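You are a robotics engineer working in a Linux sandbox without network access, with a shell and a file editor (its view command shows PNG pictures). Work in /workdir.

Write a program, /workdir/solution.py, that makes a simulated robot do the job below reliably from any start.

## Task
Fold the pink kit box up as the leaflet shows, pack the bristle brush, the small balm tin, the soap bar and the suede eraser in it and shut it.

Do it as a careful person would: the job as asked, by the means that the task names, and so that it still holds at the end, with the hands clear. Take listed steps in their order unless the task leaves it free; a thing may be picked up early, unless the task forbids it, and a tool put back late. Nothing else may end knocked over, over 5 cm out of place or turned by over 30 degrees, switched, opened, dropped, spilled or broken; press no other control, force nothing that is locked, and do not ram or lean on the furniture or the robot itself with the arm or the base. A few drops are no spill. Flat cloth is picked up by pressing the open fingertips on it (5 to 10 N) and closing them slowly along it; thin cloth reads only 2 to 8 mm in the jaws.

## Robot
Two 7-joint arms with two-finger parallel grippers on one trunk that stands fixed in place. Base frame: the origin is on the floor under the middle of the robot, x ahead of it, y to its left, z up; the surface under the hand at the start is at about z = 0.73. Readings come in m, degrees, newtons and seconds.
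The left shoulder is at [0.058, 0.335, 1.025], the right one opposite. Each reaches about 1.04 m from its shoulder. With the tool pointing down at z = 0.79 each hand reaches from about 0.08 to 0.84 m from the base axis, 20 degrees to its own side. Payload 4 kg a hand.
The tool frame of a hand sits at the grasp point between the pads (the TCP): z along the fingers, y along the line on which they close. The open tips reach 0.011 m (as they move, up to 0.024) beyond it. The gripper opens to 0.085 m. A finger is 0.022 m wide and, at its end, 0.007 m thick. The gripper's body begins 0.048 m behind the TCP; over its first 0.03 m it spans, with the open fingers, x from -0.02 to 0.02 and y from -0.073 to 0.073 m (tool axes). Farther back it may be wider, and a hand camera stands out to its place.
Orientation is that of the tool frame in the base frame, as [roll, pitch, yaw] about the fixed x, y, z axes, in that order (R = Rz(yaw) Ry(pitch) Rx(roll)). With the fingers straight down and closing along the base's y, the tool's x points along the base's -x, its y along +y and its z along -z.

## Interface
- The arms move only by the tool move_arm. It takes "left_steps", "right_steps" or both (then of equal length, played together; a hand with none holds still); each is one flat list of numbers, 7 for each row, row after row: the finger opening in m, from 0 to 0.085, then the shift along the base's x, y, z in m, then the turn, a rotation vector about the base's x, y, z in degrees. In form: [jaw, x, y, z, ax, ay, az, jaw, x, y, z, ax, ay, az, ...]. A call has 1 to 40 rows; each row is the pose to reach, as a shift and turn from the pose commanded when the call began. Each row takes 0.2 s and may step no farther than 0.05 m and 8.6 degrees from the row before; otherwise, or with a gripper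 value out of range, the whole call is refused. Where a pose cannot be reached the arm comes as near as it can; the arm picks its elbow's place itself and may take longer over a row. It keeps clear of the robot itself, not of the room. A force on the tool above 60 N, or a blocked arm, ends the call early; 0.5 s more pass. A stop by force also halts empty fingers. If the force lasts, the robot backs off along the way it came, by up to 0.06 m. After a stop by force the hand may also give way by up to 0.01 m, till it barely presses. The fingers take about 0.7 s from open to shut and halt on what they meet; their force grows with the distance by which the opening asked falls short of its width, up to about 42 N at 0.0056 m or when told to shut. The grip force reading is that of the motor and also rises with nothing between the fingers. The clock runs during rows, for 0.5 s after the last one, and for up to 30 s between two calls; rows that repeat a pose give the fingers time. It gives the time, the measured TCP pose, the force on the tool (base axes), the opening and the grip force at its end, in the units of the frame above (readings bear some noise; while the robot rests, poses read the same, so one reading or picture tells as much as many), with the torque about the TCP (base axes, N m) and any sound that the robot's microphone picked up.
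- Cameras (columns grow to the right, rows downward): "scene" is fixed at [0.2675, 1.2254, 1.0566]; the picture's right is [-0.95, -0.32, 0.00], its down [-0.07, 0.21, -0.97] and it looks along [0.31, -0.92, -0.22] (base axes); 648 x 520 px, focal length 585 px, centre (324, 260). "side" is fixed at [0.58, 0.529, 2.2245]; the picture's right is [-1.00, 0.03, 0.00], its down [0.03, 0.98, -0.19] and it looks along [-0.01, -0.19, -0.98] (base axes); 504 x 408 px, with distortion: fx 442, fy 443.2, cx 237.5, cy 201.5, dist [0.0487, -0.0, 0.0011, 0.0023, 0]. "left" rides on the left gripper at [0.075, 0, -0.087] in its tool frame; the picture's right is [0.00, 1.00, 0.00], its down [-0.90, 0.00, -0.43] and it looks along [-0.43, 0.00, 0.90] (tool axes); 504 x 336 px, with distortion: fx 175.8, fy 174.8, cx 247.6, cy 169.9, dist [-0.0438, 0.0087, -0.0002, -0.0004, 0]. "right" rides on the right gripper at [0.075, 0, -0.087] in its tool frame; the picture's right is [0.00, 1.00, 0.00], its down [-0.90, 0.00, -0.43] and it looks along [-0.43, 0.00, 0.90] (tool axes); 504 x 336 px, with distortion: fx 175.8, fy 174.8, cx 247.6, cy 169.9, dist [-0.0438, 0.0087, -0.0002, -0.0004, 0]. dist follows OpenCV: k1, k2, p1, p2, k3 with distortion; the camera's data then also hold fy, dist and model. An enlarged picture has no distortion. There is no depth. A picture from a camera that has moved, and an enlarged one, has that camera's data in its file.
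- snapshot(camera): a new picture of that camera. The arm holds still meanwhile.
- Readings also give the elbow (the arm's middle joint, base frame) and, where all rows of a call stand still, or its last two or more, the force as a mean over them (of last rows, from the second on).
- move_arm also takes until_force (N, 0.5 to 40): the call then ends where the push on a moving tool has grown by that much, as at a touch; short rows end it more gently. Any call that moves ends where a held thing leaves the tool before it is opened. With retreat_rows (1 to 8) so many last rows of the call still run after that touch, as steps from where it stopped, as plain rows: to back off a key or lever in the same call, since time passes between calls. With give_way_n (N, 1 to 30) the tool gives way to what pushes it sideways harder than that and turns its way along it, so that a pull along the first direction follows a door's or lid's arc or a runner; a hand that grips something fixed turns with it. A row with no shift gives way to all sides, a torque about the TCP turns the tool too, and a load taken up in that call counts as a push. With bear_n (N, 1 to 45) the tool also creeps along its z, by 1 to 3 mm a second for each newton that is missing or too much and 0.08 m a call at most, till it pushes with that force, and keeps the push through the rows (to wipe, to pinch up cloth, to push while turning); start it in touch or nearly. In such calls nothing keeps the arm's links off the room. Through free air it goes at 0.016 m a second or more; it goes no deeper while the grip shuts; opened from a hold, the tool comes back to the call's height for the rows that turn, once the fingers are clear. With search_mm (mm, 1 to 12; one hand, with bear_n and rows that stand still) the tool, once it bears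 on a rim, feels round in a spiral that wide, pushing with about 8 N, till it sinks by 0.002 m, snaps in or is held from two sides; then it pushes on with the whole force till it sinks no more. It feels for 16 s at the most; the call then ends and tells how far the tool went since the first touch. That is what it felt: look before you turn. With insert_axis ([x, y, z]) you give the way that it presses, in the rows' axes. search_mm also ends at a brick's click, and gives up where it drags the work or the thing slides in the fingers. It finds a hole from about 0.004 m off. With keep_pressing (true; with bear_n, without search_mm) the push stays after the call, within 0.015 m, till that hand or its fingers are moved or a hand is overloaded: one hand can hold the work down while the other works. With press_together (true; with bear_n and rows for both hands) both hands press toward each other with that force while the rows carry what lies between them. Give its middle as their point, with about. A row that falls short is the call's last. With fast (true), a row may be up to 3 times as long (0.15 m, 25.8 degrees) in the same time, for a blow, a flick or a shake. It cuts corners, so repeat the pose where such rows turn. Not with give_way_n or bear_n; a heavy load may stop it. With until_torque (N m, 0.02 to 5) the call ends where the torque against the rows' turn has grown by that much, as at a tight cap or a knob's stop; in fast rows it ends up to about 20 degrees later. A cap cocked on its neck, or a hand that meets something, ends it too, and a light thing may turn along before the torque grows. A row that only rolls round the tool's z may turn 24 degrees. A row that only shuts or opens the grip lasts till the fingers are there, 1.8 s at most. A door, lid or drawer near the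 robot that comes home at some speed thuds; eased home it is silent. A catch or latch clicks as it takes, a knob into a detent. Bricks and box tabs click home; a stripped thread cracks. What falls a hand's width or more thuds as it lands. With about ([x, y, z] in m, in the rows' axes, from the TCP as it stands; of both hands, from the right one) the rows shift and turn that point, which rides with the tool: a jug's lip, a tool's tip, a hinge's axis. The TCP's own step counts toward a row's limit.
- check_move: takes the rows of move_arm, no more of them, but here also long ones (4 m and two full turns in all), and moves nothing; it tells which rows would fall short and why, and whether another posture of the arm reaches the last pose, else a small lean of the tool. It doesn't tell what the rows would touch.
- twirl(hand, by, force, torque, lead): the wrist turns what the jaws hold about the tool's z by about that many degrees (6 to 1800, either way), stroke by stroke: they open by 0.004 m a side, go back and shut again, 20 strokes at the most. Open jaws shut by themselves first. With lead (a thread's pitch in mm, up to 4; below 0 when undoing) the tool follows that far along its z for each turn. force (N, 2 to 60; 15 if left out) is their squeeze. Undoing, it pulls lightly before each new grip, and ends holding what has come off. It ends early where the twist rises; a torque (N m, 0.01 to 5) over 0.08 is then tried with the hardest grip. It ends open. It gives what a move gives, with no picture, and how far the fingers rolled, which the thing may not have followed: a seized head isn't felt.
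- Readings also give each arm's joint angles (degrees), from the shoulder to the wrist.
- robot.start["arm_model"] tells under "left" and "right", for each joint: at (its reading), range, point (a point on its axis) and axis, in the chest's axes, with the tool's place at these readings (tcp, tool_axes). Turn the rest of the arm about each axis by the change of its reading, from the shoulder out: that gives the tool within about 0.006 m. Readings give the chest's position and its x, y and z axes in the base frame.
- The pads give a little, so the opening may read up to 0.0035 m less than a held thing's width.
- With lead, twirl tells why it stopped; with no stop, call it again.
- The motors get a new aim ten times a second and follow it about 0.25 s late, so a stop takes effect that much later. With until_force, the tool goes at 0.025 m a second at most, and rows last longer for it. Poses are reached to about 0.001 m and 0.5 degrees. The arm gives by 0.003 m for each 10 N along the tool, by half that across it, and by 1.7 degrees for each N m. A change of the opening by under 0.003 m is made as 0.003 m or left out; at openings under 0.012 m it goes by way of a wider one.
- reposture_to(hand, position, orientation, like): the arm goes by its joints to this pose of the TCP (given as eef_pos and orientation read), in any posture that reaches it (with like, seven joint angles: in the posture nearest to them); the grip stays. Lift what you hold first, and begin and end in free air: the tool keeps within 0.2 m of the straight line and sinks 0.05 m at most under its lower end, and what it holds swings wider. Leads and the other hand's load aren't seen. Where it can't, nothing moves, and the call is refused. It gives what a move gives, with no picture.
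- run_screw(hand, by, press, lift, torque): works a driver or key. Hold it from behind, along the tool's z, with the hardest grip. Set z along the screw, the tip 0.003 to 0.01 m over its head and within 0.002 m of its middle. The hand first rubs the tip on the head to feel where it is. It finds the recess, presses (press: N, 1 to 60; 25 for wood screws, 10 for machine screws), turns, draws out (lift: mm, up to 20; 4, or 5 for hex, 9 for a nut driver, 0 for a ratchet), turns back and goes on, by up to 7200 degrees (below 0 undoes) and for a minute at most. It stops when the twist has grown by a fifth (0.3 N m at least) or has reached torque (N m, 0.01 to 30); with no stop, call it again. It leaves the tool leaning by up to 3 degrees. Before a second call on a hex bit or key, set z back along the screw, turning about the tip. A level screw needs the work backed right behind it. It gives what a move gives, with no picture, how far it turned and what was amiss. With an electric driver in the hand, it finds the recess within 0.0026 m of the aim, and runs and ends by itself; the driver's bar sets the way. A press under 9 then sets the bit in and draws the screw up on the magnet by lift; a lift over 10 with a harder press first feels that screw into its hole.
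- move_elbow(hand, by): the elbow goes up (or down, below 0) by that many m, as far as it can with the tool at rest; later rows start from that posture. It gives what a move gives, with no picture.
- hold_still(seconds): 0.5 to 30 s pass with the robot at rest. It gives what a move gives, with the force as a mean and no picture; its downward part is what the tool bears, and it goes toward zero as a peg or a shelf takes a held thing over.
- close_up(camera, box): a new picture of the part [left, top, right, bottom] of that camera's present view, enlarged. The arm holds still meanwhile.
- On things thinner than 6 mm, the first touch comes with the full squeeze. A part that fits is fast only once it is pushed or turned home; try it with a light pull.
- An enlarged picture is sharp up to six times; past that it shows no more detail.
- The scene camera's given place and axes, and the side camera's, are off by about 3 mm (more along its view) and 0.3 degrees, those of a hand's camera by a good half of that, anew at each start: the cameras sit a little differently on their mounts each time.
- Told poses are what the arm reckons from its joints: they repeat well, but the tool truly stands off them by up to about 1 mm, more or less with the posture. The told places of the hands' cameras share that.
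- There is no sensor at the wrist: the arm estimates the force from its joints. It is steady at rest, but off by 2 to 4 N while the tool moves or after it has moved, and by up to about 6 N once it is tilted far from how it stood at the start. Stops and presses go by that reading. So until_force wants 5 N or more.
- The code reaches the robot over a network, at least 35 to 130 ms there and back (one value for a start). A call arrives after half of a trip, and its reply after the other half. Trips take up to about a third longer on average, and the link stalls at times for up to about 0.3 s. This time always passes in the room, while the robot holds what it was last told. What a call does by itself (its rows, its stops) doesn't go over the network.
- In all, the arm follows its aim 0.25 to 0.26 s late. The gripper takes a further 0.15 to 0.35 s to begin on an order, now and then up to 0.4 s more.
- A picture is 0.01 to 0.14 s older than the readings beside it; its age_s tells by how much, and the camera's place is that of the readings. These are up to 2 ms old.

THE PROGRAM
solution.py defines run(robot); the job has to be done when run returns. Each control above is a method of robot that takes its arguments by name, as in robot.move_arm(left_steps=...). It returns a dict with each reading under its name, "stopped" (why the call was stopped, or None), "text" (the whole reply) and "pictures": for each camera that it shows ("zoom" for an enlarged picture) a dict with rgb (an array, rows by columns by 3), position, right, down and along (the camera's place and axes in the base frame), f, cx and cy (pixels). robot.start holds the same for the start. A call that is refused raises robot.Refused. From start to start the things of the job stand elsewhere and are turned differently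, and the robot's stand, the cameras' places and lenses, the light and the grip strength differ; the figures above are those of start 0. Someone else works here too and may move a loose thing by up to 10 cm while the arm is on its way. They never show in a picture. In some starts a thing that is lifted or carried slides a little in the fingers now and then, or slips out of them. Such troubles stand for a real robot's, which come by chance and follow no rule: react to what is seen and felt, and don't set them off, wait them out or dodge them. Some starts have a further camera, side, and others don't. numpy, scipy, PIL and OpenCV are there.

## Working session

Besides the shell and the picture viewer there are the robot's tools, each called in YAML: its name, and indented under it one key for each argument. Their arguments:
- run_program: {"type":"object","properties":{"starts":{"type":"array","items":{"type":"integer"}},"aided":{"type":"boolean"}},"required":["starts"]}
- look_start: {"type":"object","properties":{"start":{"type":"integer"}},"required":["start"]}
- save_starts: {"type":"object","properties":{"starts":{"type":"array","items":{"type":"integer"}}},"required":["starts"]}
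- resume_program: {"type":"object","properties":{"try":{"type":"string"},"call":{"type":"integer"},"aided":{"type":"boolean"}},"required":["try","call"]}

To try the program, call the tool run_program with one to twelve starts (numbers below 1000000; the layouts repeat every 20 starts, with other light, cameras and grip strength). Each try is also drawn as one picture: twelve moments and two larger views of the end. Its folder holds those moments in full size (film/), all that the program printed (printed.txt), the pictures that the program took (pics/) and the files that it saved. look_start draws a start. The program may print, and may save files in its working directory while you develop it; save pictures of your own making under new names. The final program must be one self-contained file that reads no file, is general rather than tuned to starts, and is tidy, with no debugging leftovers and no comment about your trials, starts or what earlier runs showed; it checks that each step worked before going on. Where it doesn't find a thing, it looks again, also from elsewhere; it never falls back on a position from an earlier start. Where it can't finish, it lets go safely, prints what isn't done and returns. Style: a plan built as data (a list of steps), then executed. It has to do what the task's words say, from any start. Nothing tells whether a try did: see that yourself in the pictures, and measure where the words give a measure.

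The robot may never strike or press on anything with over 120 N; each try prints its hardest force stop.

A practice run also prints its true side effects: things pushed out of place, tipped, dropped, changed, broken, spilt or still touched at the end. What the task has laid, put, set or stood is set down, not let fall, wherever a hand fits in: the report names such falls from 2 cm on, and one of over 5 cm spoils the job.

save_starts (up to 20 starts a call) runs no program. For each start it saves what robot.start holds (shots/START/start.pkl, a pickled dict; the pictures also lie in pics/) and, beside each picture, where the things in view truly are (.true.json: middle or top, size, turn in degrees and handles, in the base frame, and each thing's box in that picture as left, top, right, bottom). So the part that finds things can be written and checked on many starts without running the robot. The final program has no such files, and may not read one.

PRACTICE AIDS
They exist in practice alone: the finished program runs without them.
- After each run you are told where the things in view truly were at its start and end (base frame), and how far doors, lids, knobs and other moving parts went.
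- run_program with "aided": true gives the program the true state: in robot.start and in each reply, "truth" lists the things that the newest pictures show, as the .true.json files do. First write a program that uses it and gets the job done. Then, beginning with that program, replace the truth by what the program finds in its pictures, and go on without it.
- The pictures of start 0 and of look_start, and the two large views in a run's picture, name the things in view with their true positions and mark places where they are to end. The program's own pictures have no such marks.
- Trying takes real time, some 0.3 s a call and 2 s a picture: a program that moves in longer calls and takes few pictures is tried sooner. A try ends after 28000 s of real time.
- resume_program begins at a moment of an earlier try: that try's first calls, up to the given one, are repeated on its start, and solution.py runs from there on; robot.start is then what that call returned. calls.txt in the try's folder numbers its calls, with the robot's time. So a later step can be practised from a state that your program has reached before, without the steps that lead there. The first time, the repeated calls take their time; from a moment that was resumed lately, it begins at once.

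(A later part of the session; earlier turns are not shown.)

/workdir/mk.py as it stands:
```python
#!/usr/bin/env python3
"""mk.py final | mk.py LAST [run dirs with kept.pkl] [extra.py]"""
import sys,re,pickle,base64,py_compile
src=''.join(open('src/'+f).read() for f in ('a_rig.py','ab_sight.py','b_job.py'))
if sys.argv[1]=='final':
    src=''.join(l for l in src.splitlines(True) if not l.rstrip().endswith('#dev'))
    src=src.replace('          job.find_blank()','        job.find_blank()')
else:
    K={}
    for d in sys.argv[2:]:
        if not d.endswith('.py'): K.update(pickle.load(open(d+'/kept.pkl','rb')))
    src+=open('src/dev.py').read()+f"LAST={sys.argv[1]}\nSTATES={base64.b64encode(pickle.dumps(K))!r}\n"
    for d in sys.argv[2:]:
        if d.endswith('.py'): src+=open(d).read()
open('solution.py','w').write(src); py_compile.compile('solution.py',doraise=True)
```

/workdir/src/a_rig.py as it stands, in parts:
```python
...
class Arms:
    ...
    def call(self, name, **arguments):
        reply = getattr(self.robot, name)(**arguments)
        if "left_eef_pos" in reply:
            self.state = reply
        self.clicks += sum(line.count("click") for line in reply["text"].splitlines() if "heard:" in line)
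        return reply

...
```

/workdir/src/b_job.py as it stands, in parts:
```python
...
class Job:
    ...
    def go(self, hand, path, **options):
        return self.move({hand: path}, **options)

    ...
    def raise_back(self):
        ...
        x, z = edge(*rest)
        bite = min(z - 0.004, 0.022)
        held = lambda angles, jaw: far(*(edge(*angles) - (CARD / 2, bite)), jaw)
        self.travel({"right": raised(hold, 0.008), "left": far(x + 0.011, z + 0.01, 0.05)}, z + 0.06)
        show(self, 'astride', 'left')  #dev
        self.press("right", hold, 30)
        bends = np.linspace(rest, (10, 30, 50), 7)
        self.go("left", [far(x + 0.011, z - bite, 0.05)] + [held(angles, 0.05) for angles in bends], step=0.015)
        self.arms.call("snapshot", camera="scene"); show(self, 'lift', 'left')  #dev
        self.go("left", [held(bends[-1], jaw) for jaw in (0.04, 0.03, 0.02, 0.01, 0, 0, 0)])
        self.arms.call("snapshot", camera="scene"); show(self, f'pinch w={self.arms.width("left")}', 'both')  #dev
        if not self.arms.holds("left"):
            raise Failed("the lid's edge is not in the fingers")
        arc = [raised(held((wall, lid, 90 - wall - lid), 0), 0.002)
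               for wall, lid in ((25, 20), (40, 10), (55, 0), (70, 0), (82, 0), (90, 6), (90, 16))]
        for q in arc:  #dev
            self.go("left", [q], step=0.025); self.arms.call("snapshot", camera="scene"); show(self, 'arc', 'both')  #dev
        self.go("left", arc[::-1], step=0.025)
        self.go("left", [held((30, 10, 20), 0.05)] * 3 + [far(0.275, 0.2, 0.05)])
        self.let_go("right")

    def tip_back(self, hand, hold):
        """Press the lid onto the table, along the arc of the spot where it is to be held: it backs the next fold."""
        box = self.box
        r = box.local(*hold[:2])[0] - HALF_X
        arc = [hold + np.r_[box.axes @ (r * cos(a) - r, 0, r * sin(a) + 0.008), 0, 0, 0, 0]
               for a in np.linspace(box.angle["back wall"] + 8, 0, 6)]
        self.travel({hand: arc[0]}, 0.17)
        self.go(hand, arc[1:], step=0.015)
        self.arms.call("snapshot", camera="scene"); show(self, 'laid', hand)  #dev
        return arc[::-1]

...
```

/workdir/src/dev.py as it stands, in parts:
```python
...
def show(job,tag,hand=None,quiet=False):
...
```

```bash
cd /workdir; sed -n 420,700p src/b_job.py
```

```text
    # ---- packing

    def unpacked(self, names):
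        """Those of these goods that the last look did not show lying in their places in the box."""
        def in_place(name):
            found = [self.sight.find(view, name, self.box.point(0, 0, CARD), 0.1) for view in self.views]
            log(name, [(round(f.fault, 2), round(f.length * 1000), ((self.box.local(*f.place) - GOODS[name].spot) * 1000).round()) for f in found if f is not UNSEEN])  #dev
            return any(lies(name, seen) and np.all(abs(self.box.local(*seen.place) - GOODS[name].spot) < 0.012)
                       for seen in found)

        return [name for name in names if not in_place(name)]

    def packer(self, y):
        """The hand that packs a good which lies at this y, and a travel goal that keeps the other hand away."""
        hand = "left" if max(self.box.place[1], y) > 0.23 else "right"
        if hand == "left":
            return hand, {"right": self.box.pose((0.05, -0.6, 0.25), -90)}
        return hand, {"left": self.box.pose((0.05, 0.25, 0.25), 90)}

    def floor(self, place):
        """The highest point that a good at this place may stand on."""
        return vec(*place, TABLE + (CARD if np.all(abs(self.box.local(*place)) < (HALF_X, HALF_Y)) else BOARD))

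    def sightings(self, name):
        """Look for a good beside the box and in it, from one place after another. Doubtful sightings come last."""
        doubtful = []
        for x, y, heading in LOOKOUTS:
            q = self.box.pose((x, y, 0.15), heading)
            hand, away = self.packer(q[1])
            self.travel({hand: q, **away}, 0.16)
            seen = self.sight.find(self.view(hand, self.table[hand]), name, vec(*q[:2], TABLE + BOARD), 0.22)
            record(self, 'seek', name, seen)  #dev
            if seen.fault < FLAT:
                yield seen
            elif seen is not UNSEEN and np.all(abs(self.box.local(*seen.place) - NEARBY[0]) < NEARBY[1]):
                doubtful.append(seen)
        yield from sorted(doubtful, key=lambda seen: seen.fault)

    def follow(self, name, seen):
        """Hover over a good till it is seen to stay under the hand.

        Returns the hand, the sighting and the outlines of the other goods, or None if the good is not there.
        """
        hand, away = self.packer(seen.place[1])
        for _ in range(4):
            heading, floor, seen = 0 if is_round(name) else along(seen.yaw), self.floor(seen.place), UNSEEN
            for back in (0, 0.075):  # a highlight may hide its colour from one place
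                spot = floor + (*(-back * toward(heading)), 0.1)
                self.travel({hand: pose(spot, heading, jaw=0.085), **away}, 0.1)
                view = self.view(hand, self.table[hand])
                seen = surest([seen, self.sight.find(view, name, floor, 0.14)])
                record(self, 'hover', name, seen)  #dev
                if seen.fault < FLAT:
                    break
            if seen is UNSEEN or np.linalg.norm(seen.place - floor[:2]) > (0.14 if seen.fault < FLAT else 0.06):
                return None
            if np.linalg.norm(seen.place - floor[:2]) < 0.008:
                others = [patch for other in GOODS if other != name
                          for patch in self.sight.outlines(view, other, floor, 0.16)]
                return hand, seen, np.concatenate([np.empty((0, 2)), *others])
        return None

    def approach(self, name, seen, others):
        """The heading and the opening with which the fingers best pass the box's walls and the other goods."""
        width = GOODS[name].size[1]
        walls = np.array([self.box.point(x, y, 0)[:2] for x, y in WALLS])

        def room(heading):
            jaw = width + (0.024, 0.012, 0.008)[self.attempt % 3]
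            for points, half_width, thickness in ((others, 0.013, 0.009), (walls, 0.021, 0.02)):
                ahead, aside = abs((points - seen.place) @ turn((0, 0, 1), heading)[:2, :2]).T
                jaw = np.min(2 * (aside[ahead < half_width] - thickness), initial=jaw)
            return jaw

        if is_round(name):
            headings = [self.box.place[2] - a for a in (0, 30, -30, 60, 90, 120)]
        else:
            headings = [along(seen.yaw + a) for a in ((0, 90) if seen.length < 1.5 * width else (0,))]
        heading = max(headings, key=room)
        log('   approach', name, [(round(h), round(room(h) * 1000)) for h in headings])  #dev
        return heading, max(room(heading), width + 0.008)

    def grip(self, hand, name, seen, heading, jaw):
        """Feel down to what the good stands on and close the fingers on it, whichever way up it lies."""
        arms, floor = self.arms, self.floor(seen.place)
        self.go(hand, [pose(floor + (0, 0, z), heading, jaw=jaw) for z in (0.1, 0.065 if seen.fault < FLAT else 0.1)])
        self.go(hand, [pose(vec(*seen.place, TABLE - 0.003), heading, jaw=jaw)], step=0.005, until_force=6)
        height = arms.measured(hand)[2] - TABLE - tip_reach(jaw)
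        show(self, f'touch {height*1000:.1f}', hand)  #dev
        if height > (BOARD + 0.005 if lies(name, seen) else 0.035):
            raise Failed(f"a finger met something at the {name}")
        for width in GOODS[name].size[1:]:
            q = pose(vec(*seen.place, TABLE + height + 0.003), heading, jaw=width)
            self.go(hand, [q] + [opened(q, width - SQUEEZE)] * 3)
            show(self, f'grip {name} w={arms.width(hand)*1000:.1f} g={arms.state[hand+"_grip_force"]}', hand)  #dev
            if arms.holds(hand):
                break
        if not arms.holds(hand) or abs(arms.width(hand) - width) > 0.005:
            raise Failed(f"the {name} is not in the fingers")
        self.load = hand

    def carry(self, hand, spot, heading, others, height):
        """Take what the hand holds to a spot and set it down. Where the way is free, it stays low up to the wall."""
        box, q = self.box, self.arms.aim[hand]
        width, start = q[6] + SQUEEZE, box.local(*q[:2])
        over = lambda x, y, z: opened(box.pose((x, y, z), heading, jaw=width), q[6])
        path, lane = [at_height(q, height + tip_reach(width))], -0.16 - 0.02 * abs(cos(heading))
        if start[1] < lane:
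            corners = [start, (start[0], lane), (spot[0], lane)]
            track = [box.point(x, y, 0)[:2] for x, y in np.linspace(corners[:2], corners[1:], 20).reshape(-1, 2)]
            low = 0.019 if cdist(track, others).min(initial=1) > 0.046 else 0.046
            log('   carry', low, round(cdist(track, others).min(initial=1) * 1000))  #dev
            path = [at_height(q, low + tip_reach(width)), over(*corners[1], low), over(*corners[2], low),
                    over(*corners[2], height)]
        self.go(hand, path + [over(*spot, height)], step=0.045)
        self.go(hand, [over(*spot, 0.002)], step=0.005, until_force=6)
        show(self, 'down', hand)  #dev
        self.load, q = None, opened(self.arms.aim[hand], width + 0.009)
        self.go(hand, [q, q, q, at_height(q, 0.12)])

    def pack_one(self, name):
        found = next(filter(None, (self.follow(name, seen) for seen in self.sightings(name))), None)
        if not found:
            raise Failed(f"the {name} is nowhere to be seen")
        hand, seen, others = found
        self.grip(hand, name, seen, *self.approach(name, seen, others))
        if lies(name, seen):
            return self.carry(hand, GOODS[name].spot, GOODS[name].heading, others, 0.07)
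        self.carry(hand, (0.02, -0.16), 0, others, 0.085)
        self.travel({hand: self.box.pose((0.07, -0.16, 0.042), 0)}, 0.1)
        self.go(hand, [self.box.pose((0.01, -0.16, 0.042), 0)], step=0.012)
        raise Failed("it stood on end, too tall for the box, and has been laid down")

    def pack(self, *names):
        """Pack those of these goods that are not in place. One that slips is taken up again, wherever it fell."""
        for name in self.unpacked(names):
            try:
                self.pack_one(name)
            except Failed as reason:
                print(f"pack the {name}: {reason}")
                self.back_off()
                self.look({})
                self.pack_one(name)

    # ---- shutting

    def straddle(self, hand, lid, depth, lift=0.0):
        """One fingertip lies on the lid, the other beside its wing, `depth` inside the wing's upright place."""
        s, jaw, slope = SIGN[hand], 0.066, 90 - lid
        ahead = np.interp(lid, (41, 62), (0.08, 0.094))
        x, z = HALF_X - ahead, 0.05 + (ahead * sin(slope) + CARD / 2) / cos(slope)
        return self.box.pose((x + 0.011, s * (0.0885 - depth), z - jaw * sin(35) + lift), 0, (0, 35 * s), jaw,
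                             (0, -s * jaw / 2, 0))

    def shoehorn(self, x, z):
        lean = (-23, -np.clip(100 * (self.box.place[1] - 0.13), 0, 14))
        return self.box.pose((x, -0.04, z), 180, lean, spot=(-0.011, 0, 0))

    def hold_front(self):
        """Lay the right fingers on the front wall: they hold the tray and lead the lid's flap in like a shoehorn."""
        self.travel({"right": self.shoehorn(-0.095, 0.067)})
        self.go("right", [self.shoehorn(-0.059, 0.067)], step=0.02)
        self.press("right", self.shoehorn(-0.059, 0.061), 15)
        show(self, 'guide', 'right')  #dev

    def lower_lid(self):
        """Swing the lid over; both hands then squeeze its wings in and lower them between the sides."""
        box = self.box
        self.hold_front()
        self.travel({"left": self.behind_lid(28) + vec(0.008, 0, 0, 0, 0, 0, 0)}, 0.22)
        self.go("left", [self.behind_lid(a) for a in (32, 40, 50, 60, 70, 80, 90)]
                + [self.behind_lid(90, a) for a in (10, 20, 30, 38, 44, 41)], step=0.025)
        show(self, 'up', 'both')  #dev
        self.let_go("right")
        self.go("right", [box.pose((-0.1, -0.16, 0.1), 90, (-10, -25)), self.straddle("right", 41, -0.075, 0.01),
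                          self.straddle("right", 41, -0.035, 0.006), self.straddle("right", 41, -0.035)])
        self.go("left", [raised(self.arms.aim["left"], 0.02), self.straddle("left", 41, -0.035, 0.04),
                         self.straddle("left", 41, -0.035)])
        for stage in ((41, 0), (41, 0.006), (48, 0.006), (54, 0.006), (54, -0.015), (54, -0.015, 0.04)):
            self.move({hand: [self.straddle(hand, *stage)] for hand in HANDS}, step=0.01)
            show(self, f'straddle {stage}', 'both')  #dev

    def shut_lid(self):
        """Push the lid down, its flap sliding along the right fingers into the box, and press it home."""
        on_lid = lambda a: self.behind_lid(90, a, 0.095)
        self.hold_front()
        self.travel({"left": on_lid(55)}, 0.16)
        for a in (64, 69, 74, 79):
            if self.go("left", [on_lid(a)], step=0.015, until_force=15):
                break
            show(self, f'lid {a}', 'both')  #dev
        self.go("right", [self.shoehorn(-0.085, 0.07), self.box.pose((-0.11, -0.1, 0.1), 180, (-5, -15))])
        for a in (84, 88, 92, 95):
            if self.go("left", [on_lid(a)], step=0.015, until_force=15):
                break
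        show(self, f'lid {a}', 'left')  #dev
        self.let_go("left", 0.1)


# ---------------------------------------------------------------- the plan

# Afterwards the card has to rest at `folds`, {panel: (least, usual, most angle)}, and `goods` have to lie in the box.
Step = namedtuple("Step", "what action arguments folds goods", defaults=((), {}, ()))
LEANING, SQUARE, EAR, WING = (48, 70, 100), (80, 89, 100), (80, 90, 112), (33, 46, 75)
OPEN = {"back wall": (20, 35, 60), "lid": (-15, 3, 30)}
SHUT = {"back wall": (84, 90, 100), "lid": (86, 92, 105), "flap": (65, 91, 125)}

PLAN = [
    *[Step(f"raise the {hand} side", Job.raise_side, (hand,), {f"{hand} side": LEANING}) for hand in HANDS[::-1]],
    *[Step(f"fold the {hand} ears in", Job.fold_ears, (hand,),
           {f"{hand} front ear": EAR, f"{hand} back ear": EAR, f"{hand} side": LEANING}) for hand in HANDS[::-1]],
    Step("lift the front wall", Job.lift_front, (), {"front wall": (20, 35, 95), "inner wall": (-5, 22, 70)}),
    Step("roll the front wall over the ears and lock it", Job.lock_front, (),
         {"front wall": SQUARE, "wall top": (65, 90, 115), "inner wall": (65, 90, 115),
          "left side": SQUARE, "right side": SQUARE}),
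    Step("draw the tray within reach", Job.draw_near),
    Step("tuck the back ears in", Job.tuck_back_ears, (), {"left back ear": EAR, "right back ear": EAR}),
    Step("raise the back wall", Job.raise_back, (), {**OPEN, "flap": (-10, 20, 60)}),
    *[Step(f"fold the lid's {hand} wing", Job.fold_wing, (hand,), {f"{hand} wing": WING, **OPEN})
      for hand in HANDS[::-1]],
    Step("fold the lid's flap", Job.fold_flap, (), {"flap": (78, 91, 115), **OPEN}),
    *[Step(f"pack the {name}", Job.pack, [*GOODS][:n], {}, [*GOODS][:n]) for n, name in enumerate(GOODS, 1)],
    Step("lower the lid with its wings inside", Job.lower_lid, (),
         {"back wall": (72, 85, 100), "lid": (50, 64, 100), "left wing": (60, 87, 120), "right wing": (60, 87, 120)}),
    Step("shut the lid with its flap tucked in", Job.shut_lid, (), SHUT),
    Step("press the front wall home", Job.press_home, (), {"front wall": SQUARE, **SHUT}),
]
ATTEMPTS = 4


def carry_out(job, step):
    """Do a step and look at the outcome; do it again till the outcome is right."""
    for job.attempt in range(ATTEMPTS):
        try:
            step.action(job, *step.arguments)
        except Failed as reason:
            print(f"{step.what}: {reason}")
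            job.back_off()
        job.look({name: usual for name, (_, usual, _) in step.folds.items()})
        record(job, step.action.__name__, *step.arguments[-1:])  #dev
        amiss = [f"the {name} stands at {job.box.angle[name]:.0f} degrees"
                 for name, (least, _, most) in step.folds.items() if not least <= job.box.angle[name] <= most]
        amiss += [f"the {name} is not in its place" for name in job.unpacked(step.goods)]
        if not amiss:
            return
        print(f"{step.what}: {', '.join(amiss)}")
    raise Failed(", ".join(amiss))


def run(robot):
    job, left = Job(robot), list(PLAN)
    try:
        left = begin(job, left)  #dev
        if job.box is None:  #dev
          job.find_blank()
        record(job, 'flat'); keep(job, left)  #dev
        while left:
            carry_out(job, left[0])
            left.pop(0)
            if keep(job, left): return  #dev
        print("The box is folded, packed and shut.")
    except (Failed, robot.Refused) as reason:
        job.back_off()
        print(f"Stopped: {reason}. Not done: {'; '.join(step.what for step in left)}.")
```

```bash
cd /workdir; cat src/ab_sight.py; cat src/dev.py
```

```text
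# ---------------------------------------------------------------- the things

TABLE, BOARD, CARD = 0.73, 0.009, 0.003
HALF_X, HALF_Y, WALL, LID, FLAP = 0.0765, 0.0915, 0.0495, 0.144, 0.0405

# size: length, width and height; patch: the coloured part of the top; spot, heading: how it goes into the box
Good = namedtuple("Good", "size patch spot heading")
GOODS = {
    "bristle brush": Good((0.082, 0.028, 0.021), (0.082, 0.029), (0.031, 0.033), -90),
    "small balm tin": Good((0.05, 0.05, 0.018), (0.041, 0.04), (-0.024, 0.038), 0),
    "soap bar": Good((0.062, 0.04, 0.018), (0.063, 0.041), (-0.021, -0.04), -90),
    "suede eraser": Good((0.054, 0.028, 0.017), (0.055, 0.029), (0.032, -0.047), -90),
}


def is_round(name):
    return GOODS[name].size[0] == GOODS[name].size[1]


def mirrored(half):
    return half + [(x, -y) for x, y in half[::-1]]


def cut_blank():
    """{panel: (parent, outline)}, drawn in mm with x toward the lid. Each outline closes along its crease."""
    panels = {
        "base": (None, mirrored([(-76.5, 91.5), (76.5, 91.5)])),
        "front wall": ("base", mirrored([(-76.5, 93), (-125, 93)])),
        "wall top": ("front wall", mirrored([(-125, 90), (-132, 90)])),
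        "inner wall": ("wall top", mirrored([(-132, 89), (-179.5, 86), (-179.5, 67), (-182.5, 65), (-182.5, 35),
                                             (-179.5, 33)])),
        "back wall": ("base", mirrored([(76.5, 92), (126, 92)])),
        "lid": ("back wall", mirrored([(126, 87), (270, 87)])),
        "flap": ("lid", mirrored([(270, 82), (310, 70.5)])),
    }
    for hand, s in SIGN.items():
        for name, parent, outline in (
            ("side", "base", [(-73.5, 91.5), (-73.5, 140.5), (73.5, 140.5), (73.5, 91.5)]),
            ("front ear", hand + " side", [(-73.5, 94.5), (-132.5, 94.5), (-132.5, 129), (-113, 139), (-73.5, 139)]),
            ("back ear", hand + " side", [(73.5, 94), (130.5, 94), (130.5, 129), (110, 139), (73.5, 139)]),
            ("wing", "lid", [(130, 87), (140, 104), (157, 118), (178, 128), (246.5, 128), (263, 87)]),
        ):
            panels[f"{hand} {name}"] = (parent, [(x, s * y) for x, y in outline])
    return {name: (parent, np.c_[np.array(outline) / 1000, np.full(len(outline), CARD / 2)])
            for name, (parent, outline) in panels.items()}


PANELS = cut_blank()
FOLDS = [name for name in PANELS if name != "base"]
CREASES = {("front wall", 2), ("wall top", 2), ("back wall", 2), ("lid", 1), ("lid", 2), ("lid", 3),
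           *((hand + " side", edge) for hand in HANDS for edge in (1, 3))}
CORNERS = np.array(mirrored([(-0.069, 0.09), (0.072, 0.09)]))
WALLS = np.linspace(CORNERS, np.roll(CORNERS, 1, axis=0), 40).reshape(-1, 2)
SLOT = np.array([(-72.5, 32, 3), (-68, 32, 3), (-68, 68, 3), (-72.5, 68, 3)]) / 1000


class Box:
    """Where the blank lies (x, y, yaw) and how far each of its panels is folded."""

    def __init__(self, place, angle=None):
        self.place = vec(*place)
        self.angle = dict.fromkeys(FOLDS, 0.0) if angle is None else dict(angle)
        self.axes = turn((0, 0, 1), self.place[2])

    def point(self, x, y, z):
        return vec(*self.place[:2], TABLE) + self.axes @ vec(x, y, z)

    def local(self, x, y):
        return (vec(x, y) - self.place[:2]) @ self.axes[:2, :2]

    def pose(self, point, heading, lean=(0, 0), jaw=0.0, spot=(0, 0, 0)):
        """A hand's pose, given in the box's axes."""
        return pose(self.point(*point), heading + self.place[2], self.axes[:2, :2] @ lean, jaw, spot)

    def shapes(self):
        """{panel: (outline, normal)} and the outlines of the slots, in the base frame."""
        frames = {"base": (self.axes, self.point(0, 0, 0))}
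        for name in FOLDS:
            parent, outline = PANELS[name]
            axes, origin = frames[parent]
            crease = outline[-1] - outline[0]
            crease *= np.sign(np.cross(crease, outline[1] - outline[0])[2]) / np.linalg.norm(crease)
            folded = axes @ turn(crease, self.angle[name])
            frames[name] = folded, origin + (axes - folded) @ outline[0]
        panels = {name: (PANELS[name][1] @ axes.T + origin, axes[:, 2]) for name, (axes, origin) in frames.items()}
        return panels, [SLOT * (1, s, 1) @ self.axes.T + self.point(0, 0, 0) for s in (1, -1)]


# ---------------------------------------------------------------- sight

# Colours are the pinkness and the warmth of log RGB, as against the table; shade hardly changes them.
COLOUR_AXES = np.float32([(1, -1.7, 0.7), (0.5, 0.5, -1)])
COLOUR_SPREAD = np.float32([0.05, 0.09])
COLOURS = {"table": (0, 0), "board": (-0.02, 0.33), "card": (0.37, 0.18), "bristle brush": (0.15, 0.29),
           "small balm tin": (-0.26, 0.08), "soap bar": (-0.27, 0.66), "suede eraser": (0.09, -0.31)}
CUT_EDGE = 100
# fault: how much a patch differs in size from the top of the good that lies flat
Seen = namedtuple("Seen", "fault place yaw length")
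FLAT, UNSEEN = 0.35, Seen(1.5, None, 0, 0)
# What the gripper hides from its own camera, as (down, right) over the focal length
SHUT_FINGERS = mirrored([(0.06, 0.11), (0.28, 0.18), (0.29, 0.47), (1.2, 1.8)])
OPEN_FINGERS = mirrored([(0.58, 0.25), (0.08, 0.27), (0.08, 0.52), (0.38, 0.78), (0.66, 1.6), (1.8, 1.8)])


def surest(sightings):
    return min(sightings, key=lambda seen: seen.fault)


class View:
    """A picture of a hand's camera, freed of distortion. `table` is the table's colour, if it is known."""

    def __init__(self, hand, picture, table=None, fingers=SHUT_FINGERS):
        self.hand = hand
        self.origin = vec(*picture["position"])
        self.axes = np.c_[picture["right"], picture["down"], picture["along"]]
        self.focal = vec(picture["f"], picture.get("fy", picture["f"]))
        self.centre = vec(picture["cx"], picture["cy"])
        lens = np.array([[self.focal[0], 0, self.centre[0]], [0, self.focal[1], self.centre[1]], [0, 0, 1]])
        rgb = cv2.undistort(picture["rgb"].astype(np.float32), lens, vec(*picture.get("dist", [0] * 5)))
        self.size = rgb.shape[1::-1]
        light = cv2.GaussianBlur(rgb.sum(2), (0, 0), 2)
        self.light = light / np.percentile(light, 80)
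        self.lit = np.clip(self.light * 6 - 0.7, 0, 1)
        self.free = cv2.fillPoly(np.ones_like(light), [np.int32(np.fliplr(fingers) * self.focal + self.centre)], 0)
        self.trust = self.lit * self.free
        colour = np.log(cv2.GaussianBlur(rgb, (0, 0), 0.6) + 4) @ COLOUR_AXES.T
        self.table = np.median(colour[self.trust > 0.9], axis=0) if table is None else table
        self.colour = colour - self.table
        self.pink = np.clip((self.colour[..., 0] - 0.04) / 0.32, 0, 1)

    def pixels(self, points, mount):
        """Where points fall in the picture; `mount` corrects the camera's place (mm) and axes (degrees)."""
        seen = ((points - self.origin) @ self.axes - mount[:3] / 1000) @ turn(mount[3:], 1)
        return seen[..., :2] / np.maximum(seen[..., 2:], 0.01) * self.focal + self.centre

    def draw(self, shapes, mount):
        """The pink that the blank would show: its faces count fully, its cut edges little."""
        panels, slots = shapes
        canvas = np.zeros((self.size[1] * 3, self.size[0] * 3), np.uint8)
        fine = lambda points: np.int32((self.pixels(np.array(points), mount) * 3 + 1) * 16)
        nearness = lambda middle: 3 * middle[2] - np.linalg.norm(middle - self.origin)
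        for name in sorted(panels, key=lambda name: nearness(panels[name][0].mean(0))):
            outline, normal = panels[name]
            up = normal * CARD / 2 * np.sign((self.origin - outline[0]) @ normal)
            face, back = fine([outline + up, outline - up])
            for edge in range(len(face)):
                cut = edge > 0 and name != "base" and (name, edge) not in CREASES
                band = np.array([face[edge - 1], face[edge], back[edge], back[edge - 1]])
                cv2.fillConvexPoly(canvas, band, CUT_EDGE if cut else 255, shift=4)
            cv2.fillPoly(canvas, [face], 255, shift=4)
            if name == "base":
                cv2.fillPoly(canvas, fine(slots), CUT_EDGE, shift=4)
        drawn = cv2.resize(canvas, self.size, interpolation=cv2.INTER_AREA).astype(np.float32) / 255
        return cv2.GaussianBlur(drawn, (0, 0), 1.2) ** 2

    def misfit(self, shapes, mount, blur):
        gap, stride = (self.draw(shapes, mount) - self.pink) * self.trust, max(1, int(blur))
        return cv2.GaussianBlur(gap, (0, 0), blur)[::stride, ::stride].ravel() * stride

    def likeness(self, name):
        """For each pixel, how likely it shows this thing. Very dark pixels count only if they are green."""
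        seen = np.maximum(self.colour, (-0.3, -1))
        odds = {kind: np.exp(-np.sum(((seen - colour) / COLOUR_SPREAD) ** 2, axis=2) / 2)
                for kind, colour in COLOURS.items()}
        return odds[name] / (sum(odds.values()) + np.exp(-12)) * np.maximum(self.lit, seen[..., 0] < -0.2)

    def from_above(self, image, middle, radius, mount):
        """An image of this view, laid on the level of `middle` with a pixel for each mm, and each pixel's (x, y)."""
        span = np.arange(-radius, radius, 0.001)
        grid = np.dstack([*np.meshgrid(span, span), np.zeros((len(span),) * 2)]) + middle
        return cv2.remap(np.float32(image), np.float32(self.pixels(grid, mount)), None, cv2.INTER_LINEAR), grid[..., :2]

    def patches(self, image, *area):
        """Outlines (x, y) of the patches where an image of this view is high."""
        image, places = self.from_above(image * self.free, *area)
        mask = np.uint8(image > 0.5)
        for operation, size in ((cv2.MORPH_CLOSE, 5), (cv2.MORPH_OPEN, 7)):
            mask = cv2.morphologyEx(mask, operation, cv2.getStructuringElement(cv2.MORPH_ELLIPSE, (size, size)))
        outlines = cv2.findContours(mask, cv2.RETR_EXTERNAL, cv2.CHAIN_APPROX_NONE)[0]
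        return [np.float32(places[outline[:, 0, 1], outline[:, 0, 0]]) for outline in outlines]

    def disc(self, diameter, *area):
        """The middle of the best round edge of that diameter, light or dark, and the share of it that shows."""
        image, places = self.from_above(np.dstack([np.log(self.light + 0.05), self.free]), *area)
        slope = np.gradient(image[..., 0], axis=1) + 1j * np.gradient(image[..., 0], axis=0)
        edges = slope ** 2 / (abs(slope) ** 2 + 1e-4) * (image[..., 1] > 0.99)
        spokes = np.add.outer(1j * np.arange(-40, 41), np.arange(-40, 41))
        ring = np.exp(-((abs(spokes) - diameter * 500) / 1.5) ** 2)
        share = fftconvolve(edges, ring / ring.sum() * np.exp(-2j * np.angle(spokes)), "same").real
        return places.reshape(-1, 2)[share.argmax()], share.max()


def descend(misfit, start, spread, step, blurs):
    """Gauss-Newton on pictures, from blurred to sharp. Each value is drawn to its start, by its spread."""
    values = start.copy()
    for blur in blurs:
        steps = step * max(1, blur / 2)
        for _ in range(6):
            now = misfit(values, blur)
            slope = np.array([(misfit(values + d, blur) - misfit(values - d, blur)) / (2 * d.sum())
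                              for d in np.diag(steps)])
            weighed = slope / (1 + (now / max(1, int(blur)) / 0.4) ** 2)
            change = np.linalg.solve(weighed @ slope.T + np.diag(spread ** -2.0),
                                     weighed @ now + (values - start) / spread ** 2)
            values -= change
            if np.all(abs(change) < 0.15 * steps):
                break
    return values


class Sight:
    """Finds the box, by matching its folded outline, and the goods, by colour, in the hands' pictures."""

    SPREAD, STEP = (0.05, 0.05, 10), (0.001, 0.001, 0.3)

    def __init__(self):
        self.mounts = dict.fromkeys(HANDS, np.zeros(6))

    def misfit(self, views, box, blur, mounts=None):
        shapes = box.shapes()
        return np.concatenate([view.misfit(shapes, (mounts or self.mounts)[view.hand], blur) for view in views])

    def cost(self, views, box):
        return np.sum(self.misfit(views, box, 1.5) ** 2)

    def matches(self, views, box):
        """Whether the pink in and around the box's outline is mostly what the box explains."""
        shared = either = 0
        for view in views:
            drawn = view.draw(box.shapes(), self.mounts[view.hand])
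            near = view.trust * cv2.dilate(drawn, np.ones((21, 21)))
            shared += np.sum(near * np.minimum(drawn, view.pink))
            either += np.sum(near * np.maximum(drawn, view.pink))
        self.share = shared / (either + 1), shared  #dev
        return shared > max(0.65 * either, 2000)

    def fit(self, views, box, blurs, folds=()):
        """The box nearby, with these folds free, that matches the pictures best."""
        build = lambda values: Box(values[:3], {**box.angle, **dict(zip(folds, values[3:]))})
        return build(descend(lambda values, blur: self.misfit(views, build(values), blur),
                             np.r_[box.place, [box.angle[name] for name in folds]],
                             np.r_[self.SPREAD, [8] * len(folds)], np.r_[self.STEP, [1.5] * len(folds)], blurs))

    def search(self, views, box):
        """The box at the largest pink patch, wherever that lies."""
        found = [box]
        middle = np.mean([outline.mean(0) for outline, _ in Box((0, 0, 0), box.angle).shapes()[0].values()], axis=0)
        for view in views:
            patches = view.patches(view.pink * view.lit, box.point(0.05, 0, CARD), 0.4, self.mounts[view.hand])
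            for patch in sorted(patches, key=cv2.contourArea)[-1:]:
                for yaw in (0, 90, 180, -90):
                    place = (*(patch.mean(0) - (turn((0, 0, 1), yaw) @ middle)[:2]), yaw)
                    found.append(self.fit(views, Box(place, box.angle), (16, 8, 3)))
        return min(found, key=lambda box: self.cost(views, box))

    def calibrate(self, views, box):
        """From views with each hand turned two ways, learn how the cameras sit. Returns the box."""
        mounts = lambda values: dict(zip(HANDS, values[3:].reshape(2, 6)))
        values = descend(lambda values, blur: self.misfit(views, Box(values[:3], box.angle), blur, mounts(values)),
                         np.r_[box.place, np.zeros(12)], np.r_[self.SPREAD, np.tile(np.repeat((1.5, 0.2), 3), 2)],
                         np.r_[self.STEP, np.tile(np.repeat((1, 0.2), 3), 2)], (3, 1.5, 0.7))
        self.mounts = mounts(values)
        return Box(values[:3], box.angle)

    def track(self, views, box, expected):
        """The box after a step that should have brought some folds to the expected angles."""
        found = []
        for angle in ({**box.angle, **expected}, box.angle):
            guess = self.fit(views, Box(box.place, angle), (8, 3))
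            for name in [*expected] * min(2, len(expected)):
                trials = [Box(guess.place, {**guess.angle, name: a}) for a in (angle[name], *range(0, 121, 6))]
                guess = min(trials, key=lambda trial: self.cost(views, trial)
                            + 0.3 * abs(trial.angle[name] - angle[name]))
            found.append(self.fit(views, guess, (3, 1.5, 0.7), [*expected]))
            if all(abs(found[0].angle[name] - expected[name]) < 10 for name in expected):
                break
        return min(found, key=lambda box: self.cost(views, box))

    def outlines(self, view, name, middle, radius):
        """The patches of a good's colour, if it stands on the level of `middle` and within `radius` of it."""
        return view.patches(view.likeness(name), middle + (0, 0, GOODS[name].size[2]), radius, self.mounts[view.hand])

    def find(self, view, name, middle, radius):
        """The patch that is most like the good. The tin may also lie on its lid and show a disc of bare metal."""
        good, found = GOODS[name], [UNSEEN]
        for patch in self.outlines(view, name, middle, radius):
            centre, sides, yaw = cv2.minAreaRect(patch * 1000)
            fault = np.sum(abs(np.log((vec(max(sides), min(sides)) + 1) / 1000 / good.patch)))
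            found.append(Seen(fault, vec(*centre) / 1000, yaw + 90 * (sides[1] > sides[0]), max(sides) / 1000))
        if is_round(name) and surest(found).fault > FLAT:
            place, share = view.disc(0.92 * good.size[0], middle + (0, 0, good.size[2]), radius, self.mounts[view.hand])
            if share > 0.72:
                found.append(Seen(1.2 - share, place, 0, good.size[0]))
        return surest(found)

# ---------------------------------------------------------------- development helpers
import time, pickle, base64, builtins
np.set_printoptions(precision=1, suppress=True, linewidth=200)
SHORT={'left side':'sL','right side':'sR','left front ear':'feL','right front ear':'feR','left back ear':'beL','right back ear':'beR','front wall':'fw','wall top':'top','inner wall':'in','back wall':'bw','lid':'lid','left wing':'wL','right wing':'wR','flap':'flap'}
TRUTH={}
LOG=open('log.txt','w')
def log(*a): builtins.print(*a,file=LOG,flush=True)
def print(*a): builtins.print(*a); log('   PRINT',*a)
_call=Arms.call
NCALL=[0]; PICS={}; JM={h:(999,0,0) for h in HANDS}
def note(r):
    if r.get('truth'): TRUTH['fresh']=set()
    for t in r.get('truth') or []:
        n=t['name'].replace('pink kit box ','').replace('lid wing','wing').replace('lid flap','flap'); n=SHORT.get(n,n); TRUTH[n]=t; TRUTH['fresh'].add(n)
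def call(self,name,**a):
    r=_call(self,name,**a); old=TRUTH.get('fresh',set()); note(r); NCALL[0]+=1
    for h in HANDS:
        j=self.state[h+'_joint angles']; JM[h]=(min(JM[h][0],j[5]),max(JM[h][1],abs(j[6])),max(JM[h][2],abs(j[4])))
    if name=='snapshot':
        PICS[a['camera']]=r['pictures'][a['camera']]
        if TRUTH: TRUTH['fresh']|=old
    if r.get('stopped') and 'as much as was asked' not in r['stopped']: log('   STOP',NCALL[0],r['stopped'].replace('stopped in ','')[:90])
    for l in r['text'].split('\n'):
        if name=='move_arm' and l.strip() and not re.match(r'time|left_|right_|chest|left joints|right joints|stopped in|truth',l): log('   NOTE',NCALL[0],l.replace('approached as far as the arm can','')[:160])
    return r
Arms.call=call
def show(job,tag,hand=None,quiet=False):
    a=job.arms; o=f"[{NCALL[0]}] {tag}: "
    if TRUTH and not quiet:
        b=TRUTH['pink kit box']; hide=('feL','feR','sL','sR','fw','in') if TRUTH.get('fw',{}).get('now',0)>85 and TRUTH.get('wR',{}).get('now',0)>20 else [k for k in ('feL','feR','beL','beR') if 83<TRUTH.get(k,{}).get('now',0)<94]
        o+=' '.join(f"{k}{'' if k in TRUTH['fresh'] else '?'}={TRUTH[k]['now']:.0f}" for k in SHORT.values() if k in TRUTH and abs(TRUTH[k]['now'])>1.4 and k not in hide)
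        o+=f" box {b['centre'][0]*1000:.0f},{b['centre'][1]*1000:.0f},{b['yaw']+90:.0f}"+(f" tilt {b['tilt']}" if b['tilt'] else '')
    for h in ([hand] if hand in HANDS else HANDS if hand else []):
        o+=f" |{h[0]} z{(a.measured(h)[2]-TABLE-tip_reach(a.width(h)))*1000:.0f} e"+','.join(f"{v:.0f}" for v in (a.measured(h)-a.aim[h])[:3]*1000)+' F'+','.join(f"{v:.0f}" for v in a.force(h))
    if tag in ('guide',): o+=' J '+' '.join(h[0]+','.join(f"{a.state[h+'_joint angles'][k]:.0f}" for k in (2,4,5,6)) for h in HANDS)
    log(o)
def true_place():
    b=TRUTH['pink kit box']; F=TRUTH['fresh']; P=[(0,0)]; Q=[b['centre'][:2]]
    flat=lambda *ks: all(k in TRUTH and abs(TRUTH[k]['now'])<2.5 for k in ks)
    for k,p,ok in (('sL',(0,.0915),1),('sR',(0,-.0915),1),('fw',(-.0765,0),1),('bw',(.0765,0),1),('lid',(.126,0),flat('bw')),('flap',(.27,0),flat('bw','lid'))):
        if ok and k in F: P.append(p); Q.append(TRUTH[k]['pivot'][:2])
    for k in ('lid','flap'):
        if k in F and 'bw' in F and 'lid' in F and not flat('bw'):
            w,l=TRUTH['bw']['now'],TRUTH['lid']['now']
            P.append((.0765+.0495*cos(w)+(.144*cos(w+l) if k=='flap' else 0),0)); Q.append(TRUTH[k]['pivot'][:2])
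    P,Q=np.array(P),np.array(Q); p,q=P-P.mean(0),Q-Q.mean(0)
    S=(p*p).sum(); y0=b['yaw']+90
    yaw=np.degrees(np.arctan2((p[:,0]*q[:,1]-p[:,1]*q[:,0]).sum(),(p*q).sum())) if S>0.004 else y0
    w=S/(np.degrees(.0003)**2); yaw=(yaw*w+y0/.09)/(w+1/.09)
    return np.r_[Q.mean(0)-turn((0,0,1),yaw)[:2,:2]@P.mean(0),yaw]
NREC=[0]; LASTANG={}
def record(job,tag,*more):
    NREC[0]+=1; b=job.box; aided='pink kit box' in TRUTH
    pickle.dump(dict(pics=dict(PICS),truth=dict(TRUTH),place=true_place() if aided else b.place,est=(b.place,b.angle),mounts=job.sight.mounts,table=job.table,more=[tuple(m) if isinstance(m,Seen) else m for m in more]),open(f'rec_{NREC[0]:02d}_{tag}.pkl','wb')); PICS.clear()
    if tag in ('seek','hover'):
        n,p=more; o='none' if p is UNSEEN else f'{p.place*1000} yaw {p.yaw:.0f} len {p.length*1000:.0f} f{p.fault:.2f}'
        if p is not UNSEEN and n in TRUTH: o+=f" err {(p.place-TRUTH[n]['centre'][:2])*1000} {(p.yaw-TRUTH[n]['yaw']+90)%180-90:.0f}"
        return log(f'[{NCALL[0]}] {tag} {n}',o)
    o=f"[{NCALL[0]}] == {tag} {' '.join(more)} t={job.arms.state['time']:.0f} {b.place*(1000,1000,1)} m{job.sight.share[0]:.2f} "
    o+=' '.join(f"{SHORT[k]}={v:.0f}"+(f"/{TRUTH[SHORT[k]]['now']:.0f}" if SHORT[k] in TRUTH else '') for k,v in b.angle.items() if v!=LASTANG.get(k,0)); LASTANG.update(b.angle)
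    if aided: o+=f" err {(b.place-true_place())*(1000,1000,1)}"
    o+=' J '+' '.join(h[0]+','.join(f'{v:.0f}' for v in JM[h]) for h in HANDS); JM.update({h:(999,0,0) for h in HANDS})
    log(o)
KEPT={}
def keep(job,left):
    KEPT[(round(job.arms.state['time'],1),round(job.arms.state['left_eef_pos'][1],2))]=dict(call=NCALL[0],left=len(left),place=job.box.place,angle=job.box.angle,mounts=job.sight.mounts,table=job.table,aim=dict(job.arms.aim))
    pickle.dump(KEPT,open('kept.pkl','wb'))
    return len(PLAN)-len(left)>=LAST
_init=Arms.__init__
def init(self,robot):
    robot.start.setdefault('arm_model',{'left':{'axis':[[0,0,-1]]*7},'right':{'axis':[[0,0,1]]*7}}); note(robot.start); _init(self,robot)
Arms.__init__=init
def begin(job,left):
    st=job.arms.state
    if st['time']<0.1: return left
    K=pickle.loads(base64.b64decode(STATES))
    k=K[min(K,key=lambda k:abs(k[0]-st['time'])+50*abs(k[1]-st['left_eef_pos'][1]))]
    job.box=Box(k['place'],k['angle']); job.sight.mounts=k['mounts']; job.table=k['table']; LASTANG.update(k['angle'])
    exact=min(abs(k_[0]-st['time']) for k_ in K if K[k_] is k)<0.5; left=left[len(left)-k['left']:]
    job.arms.aim=k['aim'] if exact else {h:np.r_[job.arms.measured(h,k['aim'][h][3])[:6],k['aim'][h][6]] for h in HANDS}
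    job.look({} if exact else {n:u for n,(_,u,_) in left[0].folds.items()}); return left
```

```bash
cd /workdir; python3 - <<'E'
p='src/b_job.py'; s=open(p).read()
s=s.replace('''        for q in arc:  #dev
            self.go("left", [q], step=0.025); self.arms.call("snapshot", camera="scene"); show(self, 'arc', 'both')  #dev
        self.go("left", arc[::-1], step=0.025)
''','''        self.go("left", arc, step=0.02)
        self.arms.call("snapshot", camera="scene"); show(self, 'arc', 'both')  #dev
        self.go("left", arc[::-1], step=0.025)
''')
s=s.replace('''        self.arms.call("snapshot", camera="scene"); show(self, 'lift', 'left')  #dev''','''        show(self, 'lift', 'left')  #dev''')
s=s.replace('''        self.arms.call("snapshot", camera="scene"); show(self, f'pinch w''','''        show(self, f'pinch w''')
s=s.replace('''        self.arms.call("snapshot", camera="scene"); show(self, 'laid', hand)  #dev''','''        show(self, 'laid', hand)  #dev''')
open(p,'w').write(s)
E
./mk.py 99; cat sl.sh lg.sh; ls runs | tail -5; ./sl.sh 080_start126 '' 220 | head -80
```

```text
#!/bin/bash
sed 's/sL=8. sR=8. //; s/fw?*=[0-9]* //; s/top?*=[0-9]* //; s/in?*=9. //; s/be[LR]?*=9. //g' runs/$1/log.txt | grep -v 'NOTE.*heard' | grep -E "${2:-.}" | cut -c1-${3:-165}
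#!/bin/bash
# usage: lg.sh run start [grep pattern]
d=$(ls -d runs/*$1_start$2 | tail -1); echo "== $d"; grep -E "${3:-.}" $d/log.txt | cut -c1-${4:-150}
077_start208
077_start209
078_start140
079_start140
080_start126
[3] == flat  t=257 [438.5  55.7  -1.4] m0.98  err [-0.9 -0.1  0.1] J l67,78,34 r57,116,8
[21] == tuck_back_ears  t=286 [438.8  55.9  -1.4] m0.98 beL=95/94 beR=94/94 err [-0.8  0.1  0.1] J l43,87,54 r40,129,13
[30] edge lag=15.5 shift=-5.0,1.7: flap=15 box 438,54,0 |l z12 e16,3,11 F27,-1,3 |r z4 e2,8,28 F-12,-3,42
[32] flip: flap=29 box 438,54,0 |l z23 e-0,0,-1 F0,-1,2
[34] astride: flap=29 box 438,54,0 |l z28 e-1,1,-1 F-1,-1,1
[39] lift: lid=28 flap=53 box 438,54,0 |l z129 e-1,1,0 F1,-3,2
[41] pinch w=0.0032: lid=28 flap=49 box 438,54,0 |l z127 e-1,1,-1 F-3,0,2 |r z4 e4,4,16 F-0,-1,28
[43] arc: lid=23 flap=42 box 438,54,0 |l z148 e-2,-0,-4 F-5,-0,-4 |r z4 e4,4,16 F0,-1,28
[45] arc: lid=19 flap=35 box 438,54,0 |l z166 e-2,-1,-5 F-6,-1,-6 |r z4 e4,4,16 F0,-1,28
[47] arc: bw=43 lid?=19 flap=28 box 438,54,0 |l z182 e-3,-1,-5 F-5,-3,-6 |r z4 e4,4,16 F0,-1,28
[49] arc: bw=60 lid?=19 flap=15 box 438,54,0 tilt 1 |l z206 e-2,-2,-5 F-2,-2,-11 |r z4 e4,4,17 F-1,-1,29
[51] arc: bw=72 lid?=19 flap=5 box 438,54,0 tilt 1 |l z217 e-0,-2,-4 F-2,-4,-11 |r z5 e5,4,18 F-1,-2,31
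[53] arc: bw=84 lid?=19 flap=-6 box 438,54,0 tilt 1 |l z218 e1,-2,-3 F2,-5,-11 |r z5 e5,4,18 F-0,-1,32
[55] arc: bw=91 lid?=19 flap=-13 box 438,54,0 tilt 1 |l z214 e2,-2,-2 F5,-6,-11 |r z5 e5,4,18 F-0,-0,31
   REPOSTURE right [17.5, 25.1, -12.7, 82.7, -8.5, 65.5, -117.0] [ 0.4 -0.5 -0.3  0.1  0.2 -0.1]
[63] == raise_back  t=341 [438.   53.9  -0.6] m0.98 bw=32/32 lid=12/13 flap=11/11 err [-1.   0.3  0. ] J l64,108,28 r-8,119,23
[66] laid: sL?=89 sR=89 bw=30 lid=7 flap=11 box 451,54,-1 tilt 32 |l z12 e-0,1,-1 F0,1,3
[75] edge lag=22.8 shift=-1.4,-0.1: bw=30 lid=7 flap=11 box 456,54,-1 tilt 37 |l z4 e11,5,28 F-2,10,43 |r z-0 e-1,-23,1 F-8,-27,9
[77] flip: bw=30 lid=7 wR=13 flap=11 box 456,53,0 tilt 37 |r z19 e-2,2,1 F1,0,1
[79] over: bw=30 lid=7 wR=94 flap=11 box 456,53,0 tilt 37 |r z33 e-1,-3,-0 F-0,-3,-0
[85] == fold_wing right t=373 [438.5  53.5  -0.6] m0.98 bw=30/30 lid=8/8 wR=46/46 err [-0.5 -0.2  0.1] J l52,84,49 r56,117,9
[88] laid: bw=29 lid=7 wR=46 flap=11 box 450,54,-1 tilt 30 |r z13 e-0,0,0 F1,-0,2
[97] edge lag=25.9 shift=-0.5,0.1: bw=30 lid=7 wR=46 flap=11 box 456,53,-1 tilt 37 |l z0 e0,26,1 F-5,26,9 |r z4 e11,-1,31 F-1,-8,38
[99] flip: bw=30 lid=7 wL=13 wR=46 flap=11 box 456,53,-1 tilt 37 |l z17 e-1,1,-0 F1,-2,2
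[101] over: bw=30 lid=7 wL=93 wR=46 flap=11 box 456,53,-1 tilt 37 |l z33 e-1,4,-1 F-0,4,2
[107] == fold_wing left t=405 [438.6  53.5  -0.6] m0.98 bw=28/29 lid=9/8 wL=46/46 err [-0.4 -0.1 -0. ] J l56,89,29 r40,114,16
[110] laid: bw=28 lid=8 wL=46 wR=46 flap=11 box 448,53,0 tilt 27 |r z14 e0,1,0 F-1,-1,2
[118] over: bw=30 lid=7 wL=46 wR=46 flap=172 box 456,53,0 tilt 37 |l z7 e-1,0,6 F-3,1,10
[124] == fold_flap  t=437 [438.4  53.4  -0.5] m0.98 bw=28/28 lid=8/8 flap=92/91 err [-0.9  0.1 -0.2] J l64,84,29 r18,115,14
bristle brush []
[126] seek bristle brush [ 552.2 -260.4] yaw 90 len 79 f0.02 err [-2.8 -0.4] 0
[128] hover bristle brush [ 554.7 -260.9] yaw 90 len 79 f0.06 err [-0.3 -0.9] 0
   approach bristle brush [(-90, 52)]
[130] touch 8.4: bw=28 lid=8 wL=46 wR=46 flap?=91 box 439,53,0 |r z8 e0,0,0 F1,-0,1
[131] grip bristle brush w=28.1 g=18.6: bw=28 lid=8 wL=46 wR=46 flap?=91 box 439,53,0 |r z11 e0,-1,-0 F1,-2,-0
   carry 0.019 56
[133] down: bw=28 lid?=8 wL?=46 wR?=46 flap?=91 box 439,54,0 |r z5 e0,0,0 F-0,-2,1
[137] == pack bristle brush t=462 [438.3  53.1  -0.4] m0.96  err [-1.1 -0.6 -0.1] J l63,84,28 r38,136,12
bristle brush [(np.float64(0.11), 84, array([1., 7.])), (np.float64(0.11), 78, array([1., 0.]))]
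bristle brush [(np.float64(0.11), 84, array([1., 7.])), (np.float64(0.11), 78, array([1., 0.]))]
small balm tin []
[139] seek small balm tin [ 480.  -194.6] yaw 63 len 40 f0.02 err [0.  0.4] -27
[141] hover small balm tin [ 479.5 -195.1] yaw 90 len 41 f0.07 err [-0.5 -0.1] 0
   approach small balm tin [(0, 74), (-30, 74), (30, 74), (-60, 74), (-90, 74), (-120, 74)]
[143] touch 8.6: bw=28 lid?=8 wL=46 wR=46 flap?=91 box 439,54,0 |r z9 e0,0,0 F0,-1,2
[144] grip small balm tin w=49.9 g=19.4: bw=28 lid?=8 wL=46 wR=46 flap?=91 box 439,54,0 |r z11 e-1,0,-0 F1,-1,1
   carry 0.019 57
[146] down: bw=28 lid?=8 wL?=46 wR?=46 flap?=91 box 439,54,0 |r z5 e0,0,0 F0,-2,-0
[150] == pack small balm tin t=488 [438.3  53.5  -0.5] m0.94  err [-0.7 -0.1  0.1] J l63,85,27 r32,110,22
bristle brush [(np.float64(0.05), 80, array([0., 7.])), (np.float64(0.07), 77, array([0., 1.]))]
small balm tin [(np.float64(0.06), 41, array([0., 0.])), (np.float64(0.08), 38, array([0., 1.]))]
bristle brush [(np.float64(0.05), 80, array([0., 7.])), (np.float64(0.07), 77, array([0., 1.]))]
small balm tin [(np.float64(0.06), 41, array([0., 0.])), (np.float64(0.08), 38, array([0., 1.]))]
soap bar []
[152] seek soap bar [ 474.4 -286.8] yaw 93 len 65 f0.13 err [-0.6  1.2] -1
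[154] hover soap bar [ 476.4 -290.3] yaw 90 len 67 f0.08 err [ 1.4 -2.3] -4
   approach soap bar [(-90, 6)]
[156] touch 8.7: bw?=28 lid?=8 wL=46 wR=46 flap=91 box 439,54,0 |r z9 e0,0,0 F1,-1,2
[157] grip soap bar w=40.0 g=17.1: bw?=28 lid?=8 wL=46 wR=46 flap=91 box 439,54,0 |r z12 e1,0,0 F3,-1,3
   carry 0.046 12
[159] down: bw=28 lid?=8 wL?=46 wR?=46 flap?=91 box 439,54,0 |r z6 e0,0,0 F0,0,0
[163] == pack soap bar t=512 [435.5  52.9  -1. ] m0.90  err [-1.1 -0.5 -0.1] J l63,85,27 r28,129,19
bristle brush [(np.float64(0.04), 84, array([1., 9.])), (np.float64(0.04), 79, array([0., 1.]))]
small balm tin [(np.float64(0.05), 41, array([0., 0.])), (np.float64(0.08), 38, array([1., 1.]))]
soap bar [(np.float64(0.14), 68, array([2., 7.])), (np.float64(0.07), 65, array([3., 1.]))]
bristle brush [(np.float64(0.04), 84, array([1., 9.])), (np.float64(0.04), 79, array([0., 1.]))]
small balm tin [(np.float64(0.05), 41, array([0., 0.])), (np.float64(0.08), 38, array([1., 1.]))]
soap bar [(np.float64(0.14), 68, array([2., 7.])), (np.float64(0.07), 65, array([3., 1.]))]
suede eraser []
[165] seek suede eraser [ 402.4 -230.5] yaw 86 len 54 f0.03 err [ 0.4 -0.5] 1
[167] hover suede eraser [ 401.9 -231.1] yaw 84 len 55 f0.07 err [-0.1 -1.1] -1
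   approach suede eraser [(-96, 52)]
[169] touch 8.5: bw?=28 lid?=8 wL=46 wR=46 flap?=91 box 437,53,-1 |r z9 e0,0,0 F-0,0,2
[170] grip suede eraser w=28.1 g=16.8: bw?=28 lid?=8 wL=46 wR=46 flap?=91 box 437,53,-1 |r z11 e1,0,-1 F0,1,-0
   carry 0.019 1000
[172] down: bw=28 lid?=8 wL?=46 wR?=46 flap?=91 box 437,53,-1 |r z5 e0,0,0 F2,0,1
[176] == pack suede eraser t=536 [435.5  52.8  -1. ] m0.89  err [-1.2 -0.5 -0.1] J l63,85,26 r20,121,22
bristle brush [(np.float64(0.11), 84, array([0., 6.])), (np.float64(0.09), 77, array([-0.,  0.]))]
small balm tin [(np.float64(0.06), 41, array([ 1., -0.])), (np.float64(0.05), 39, array([0., 1.]))]
soap bar [(np.float64(0.2), 72, array([1., 6.])), (np.float64(0.05), 65, array([3., 2.]))]
```

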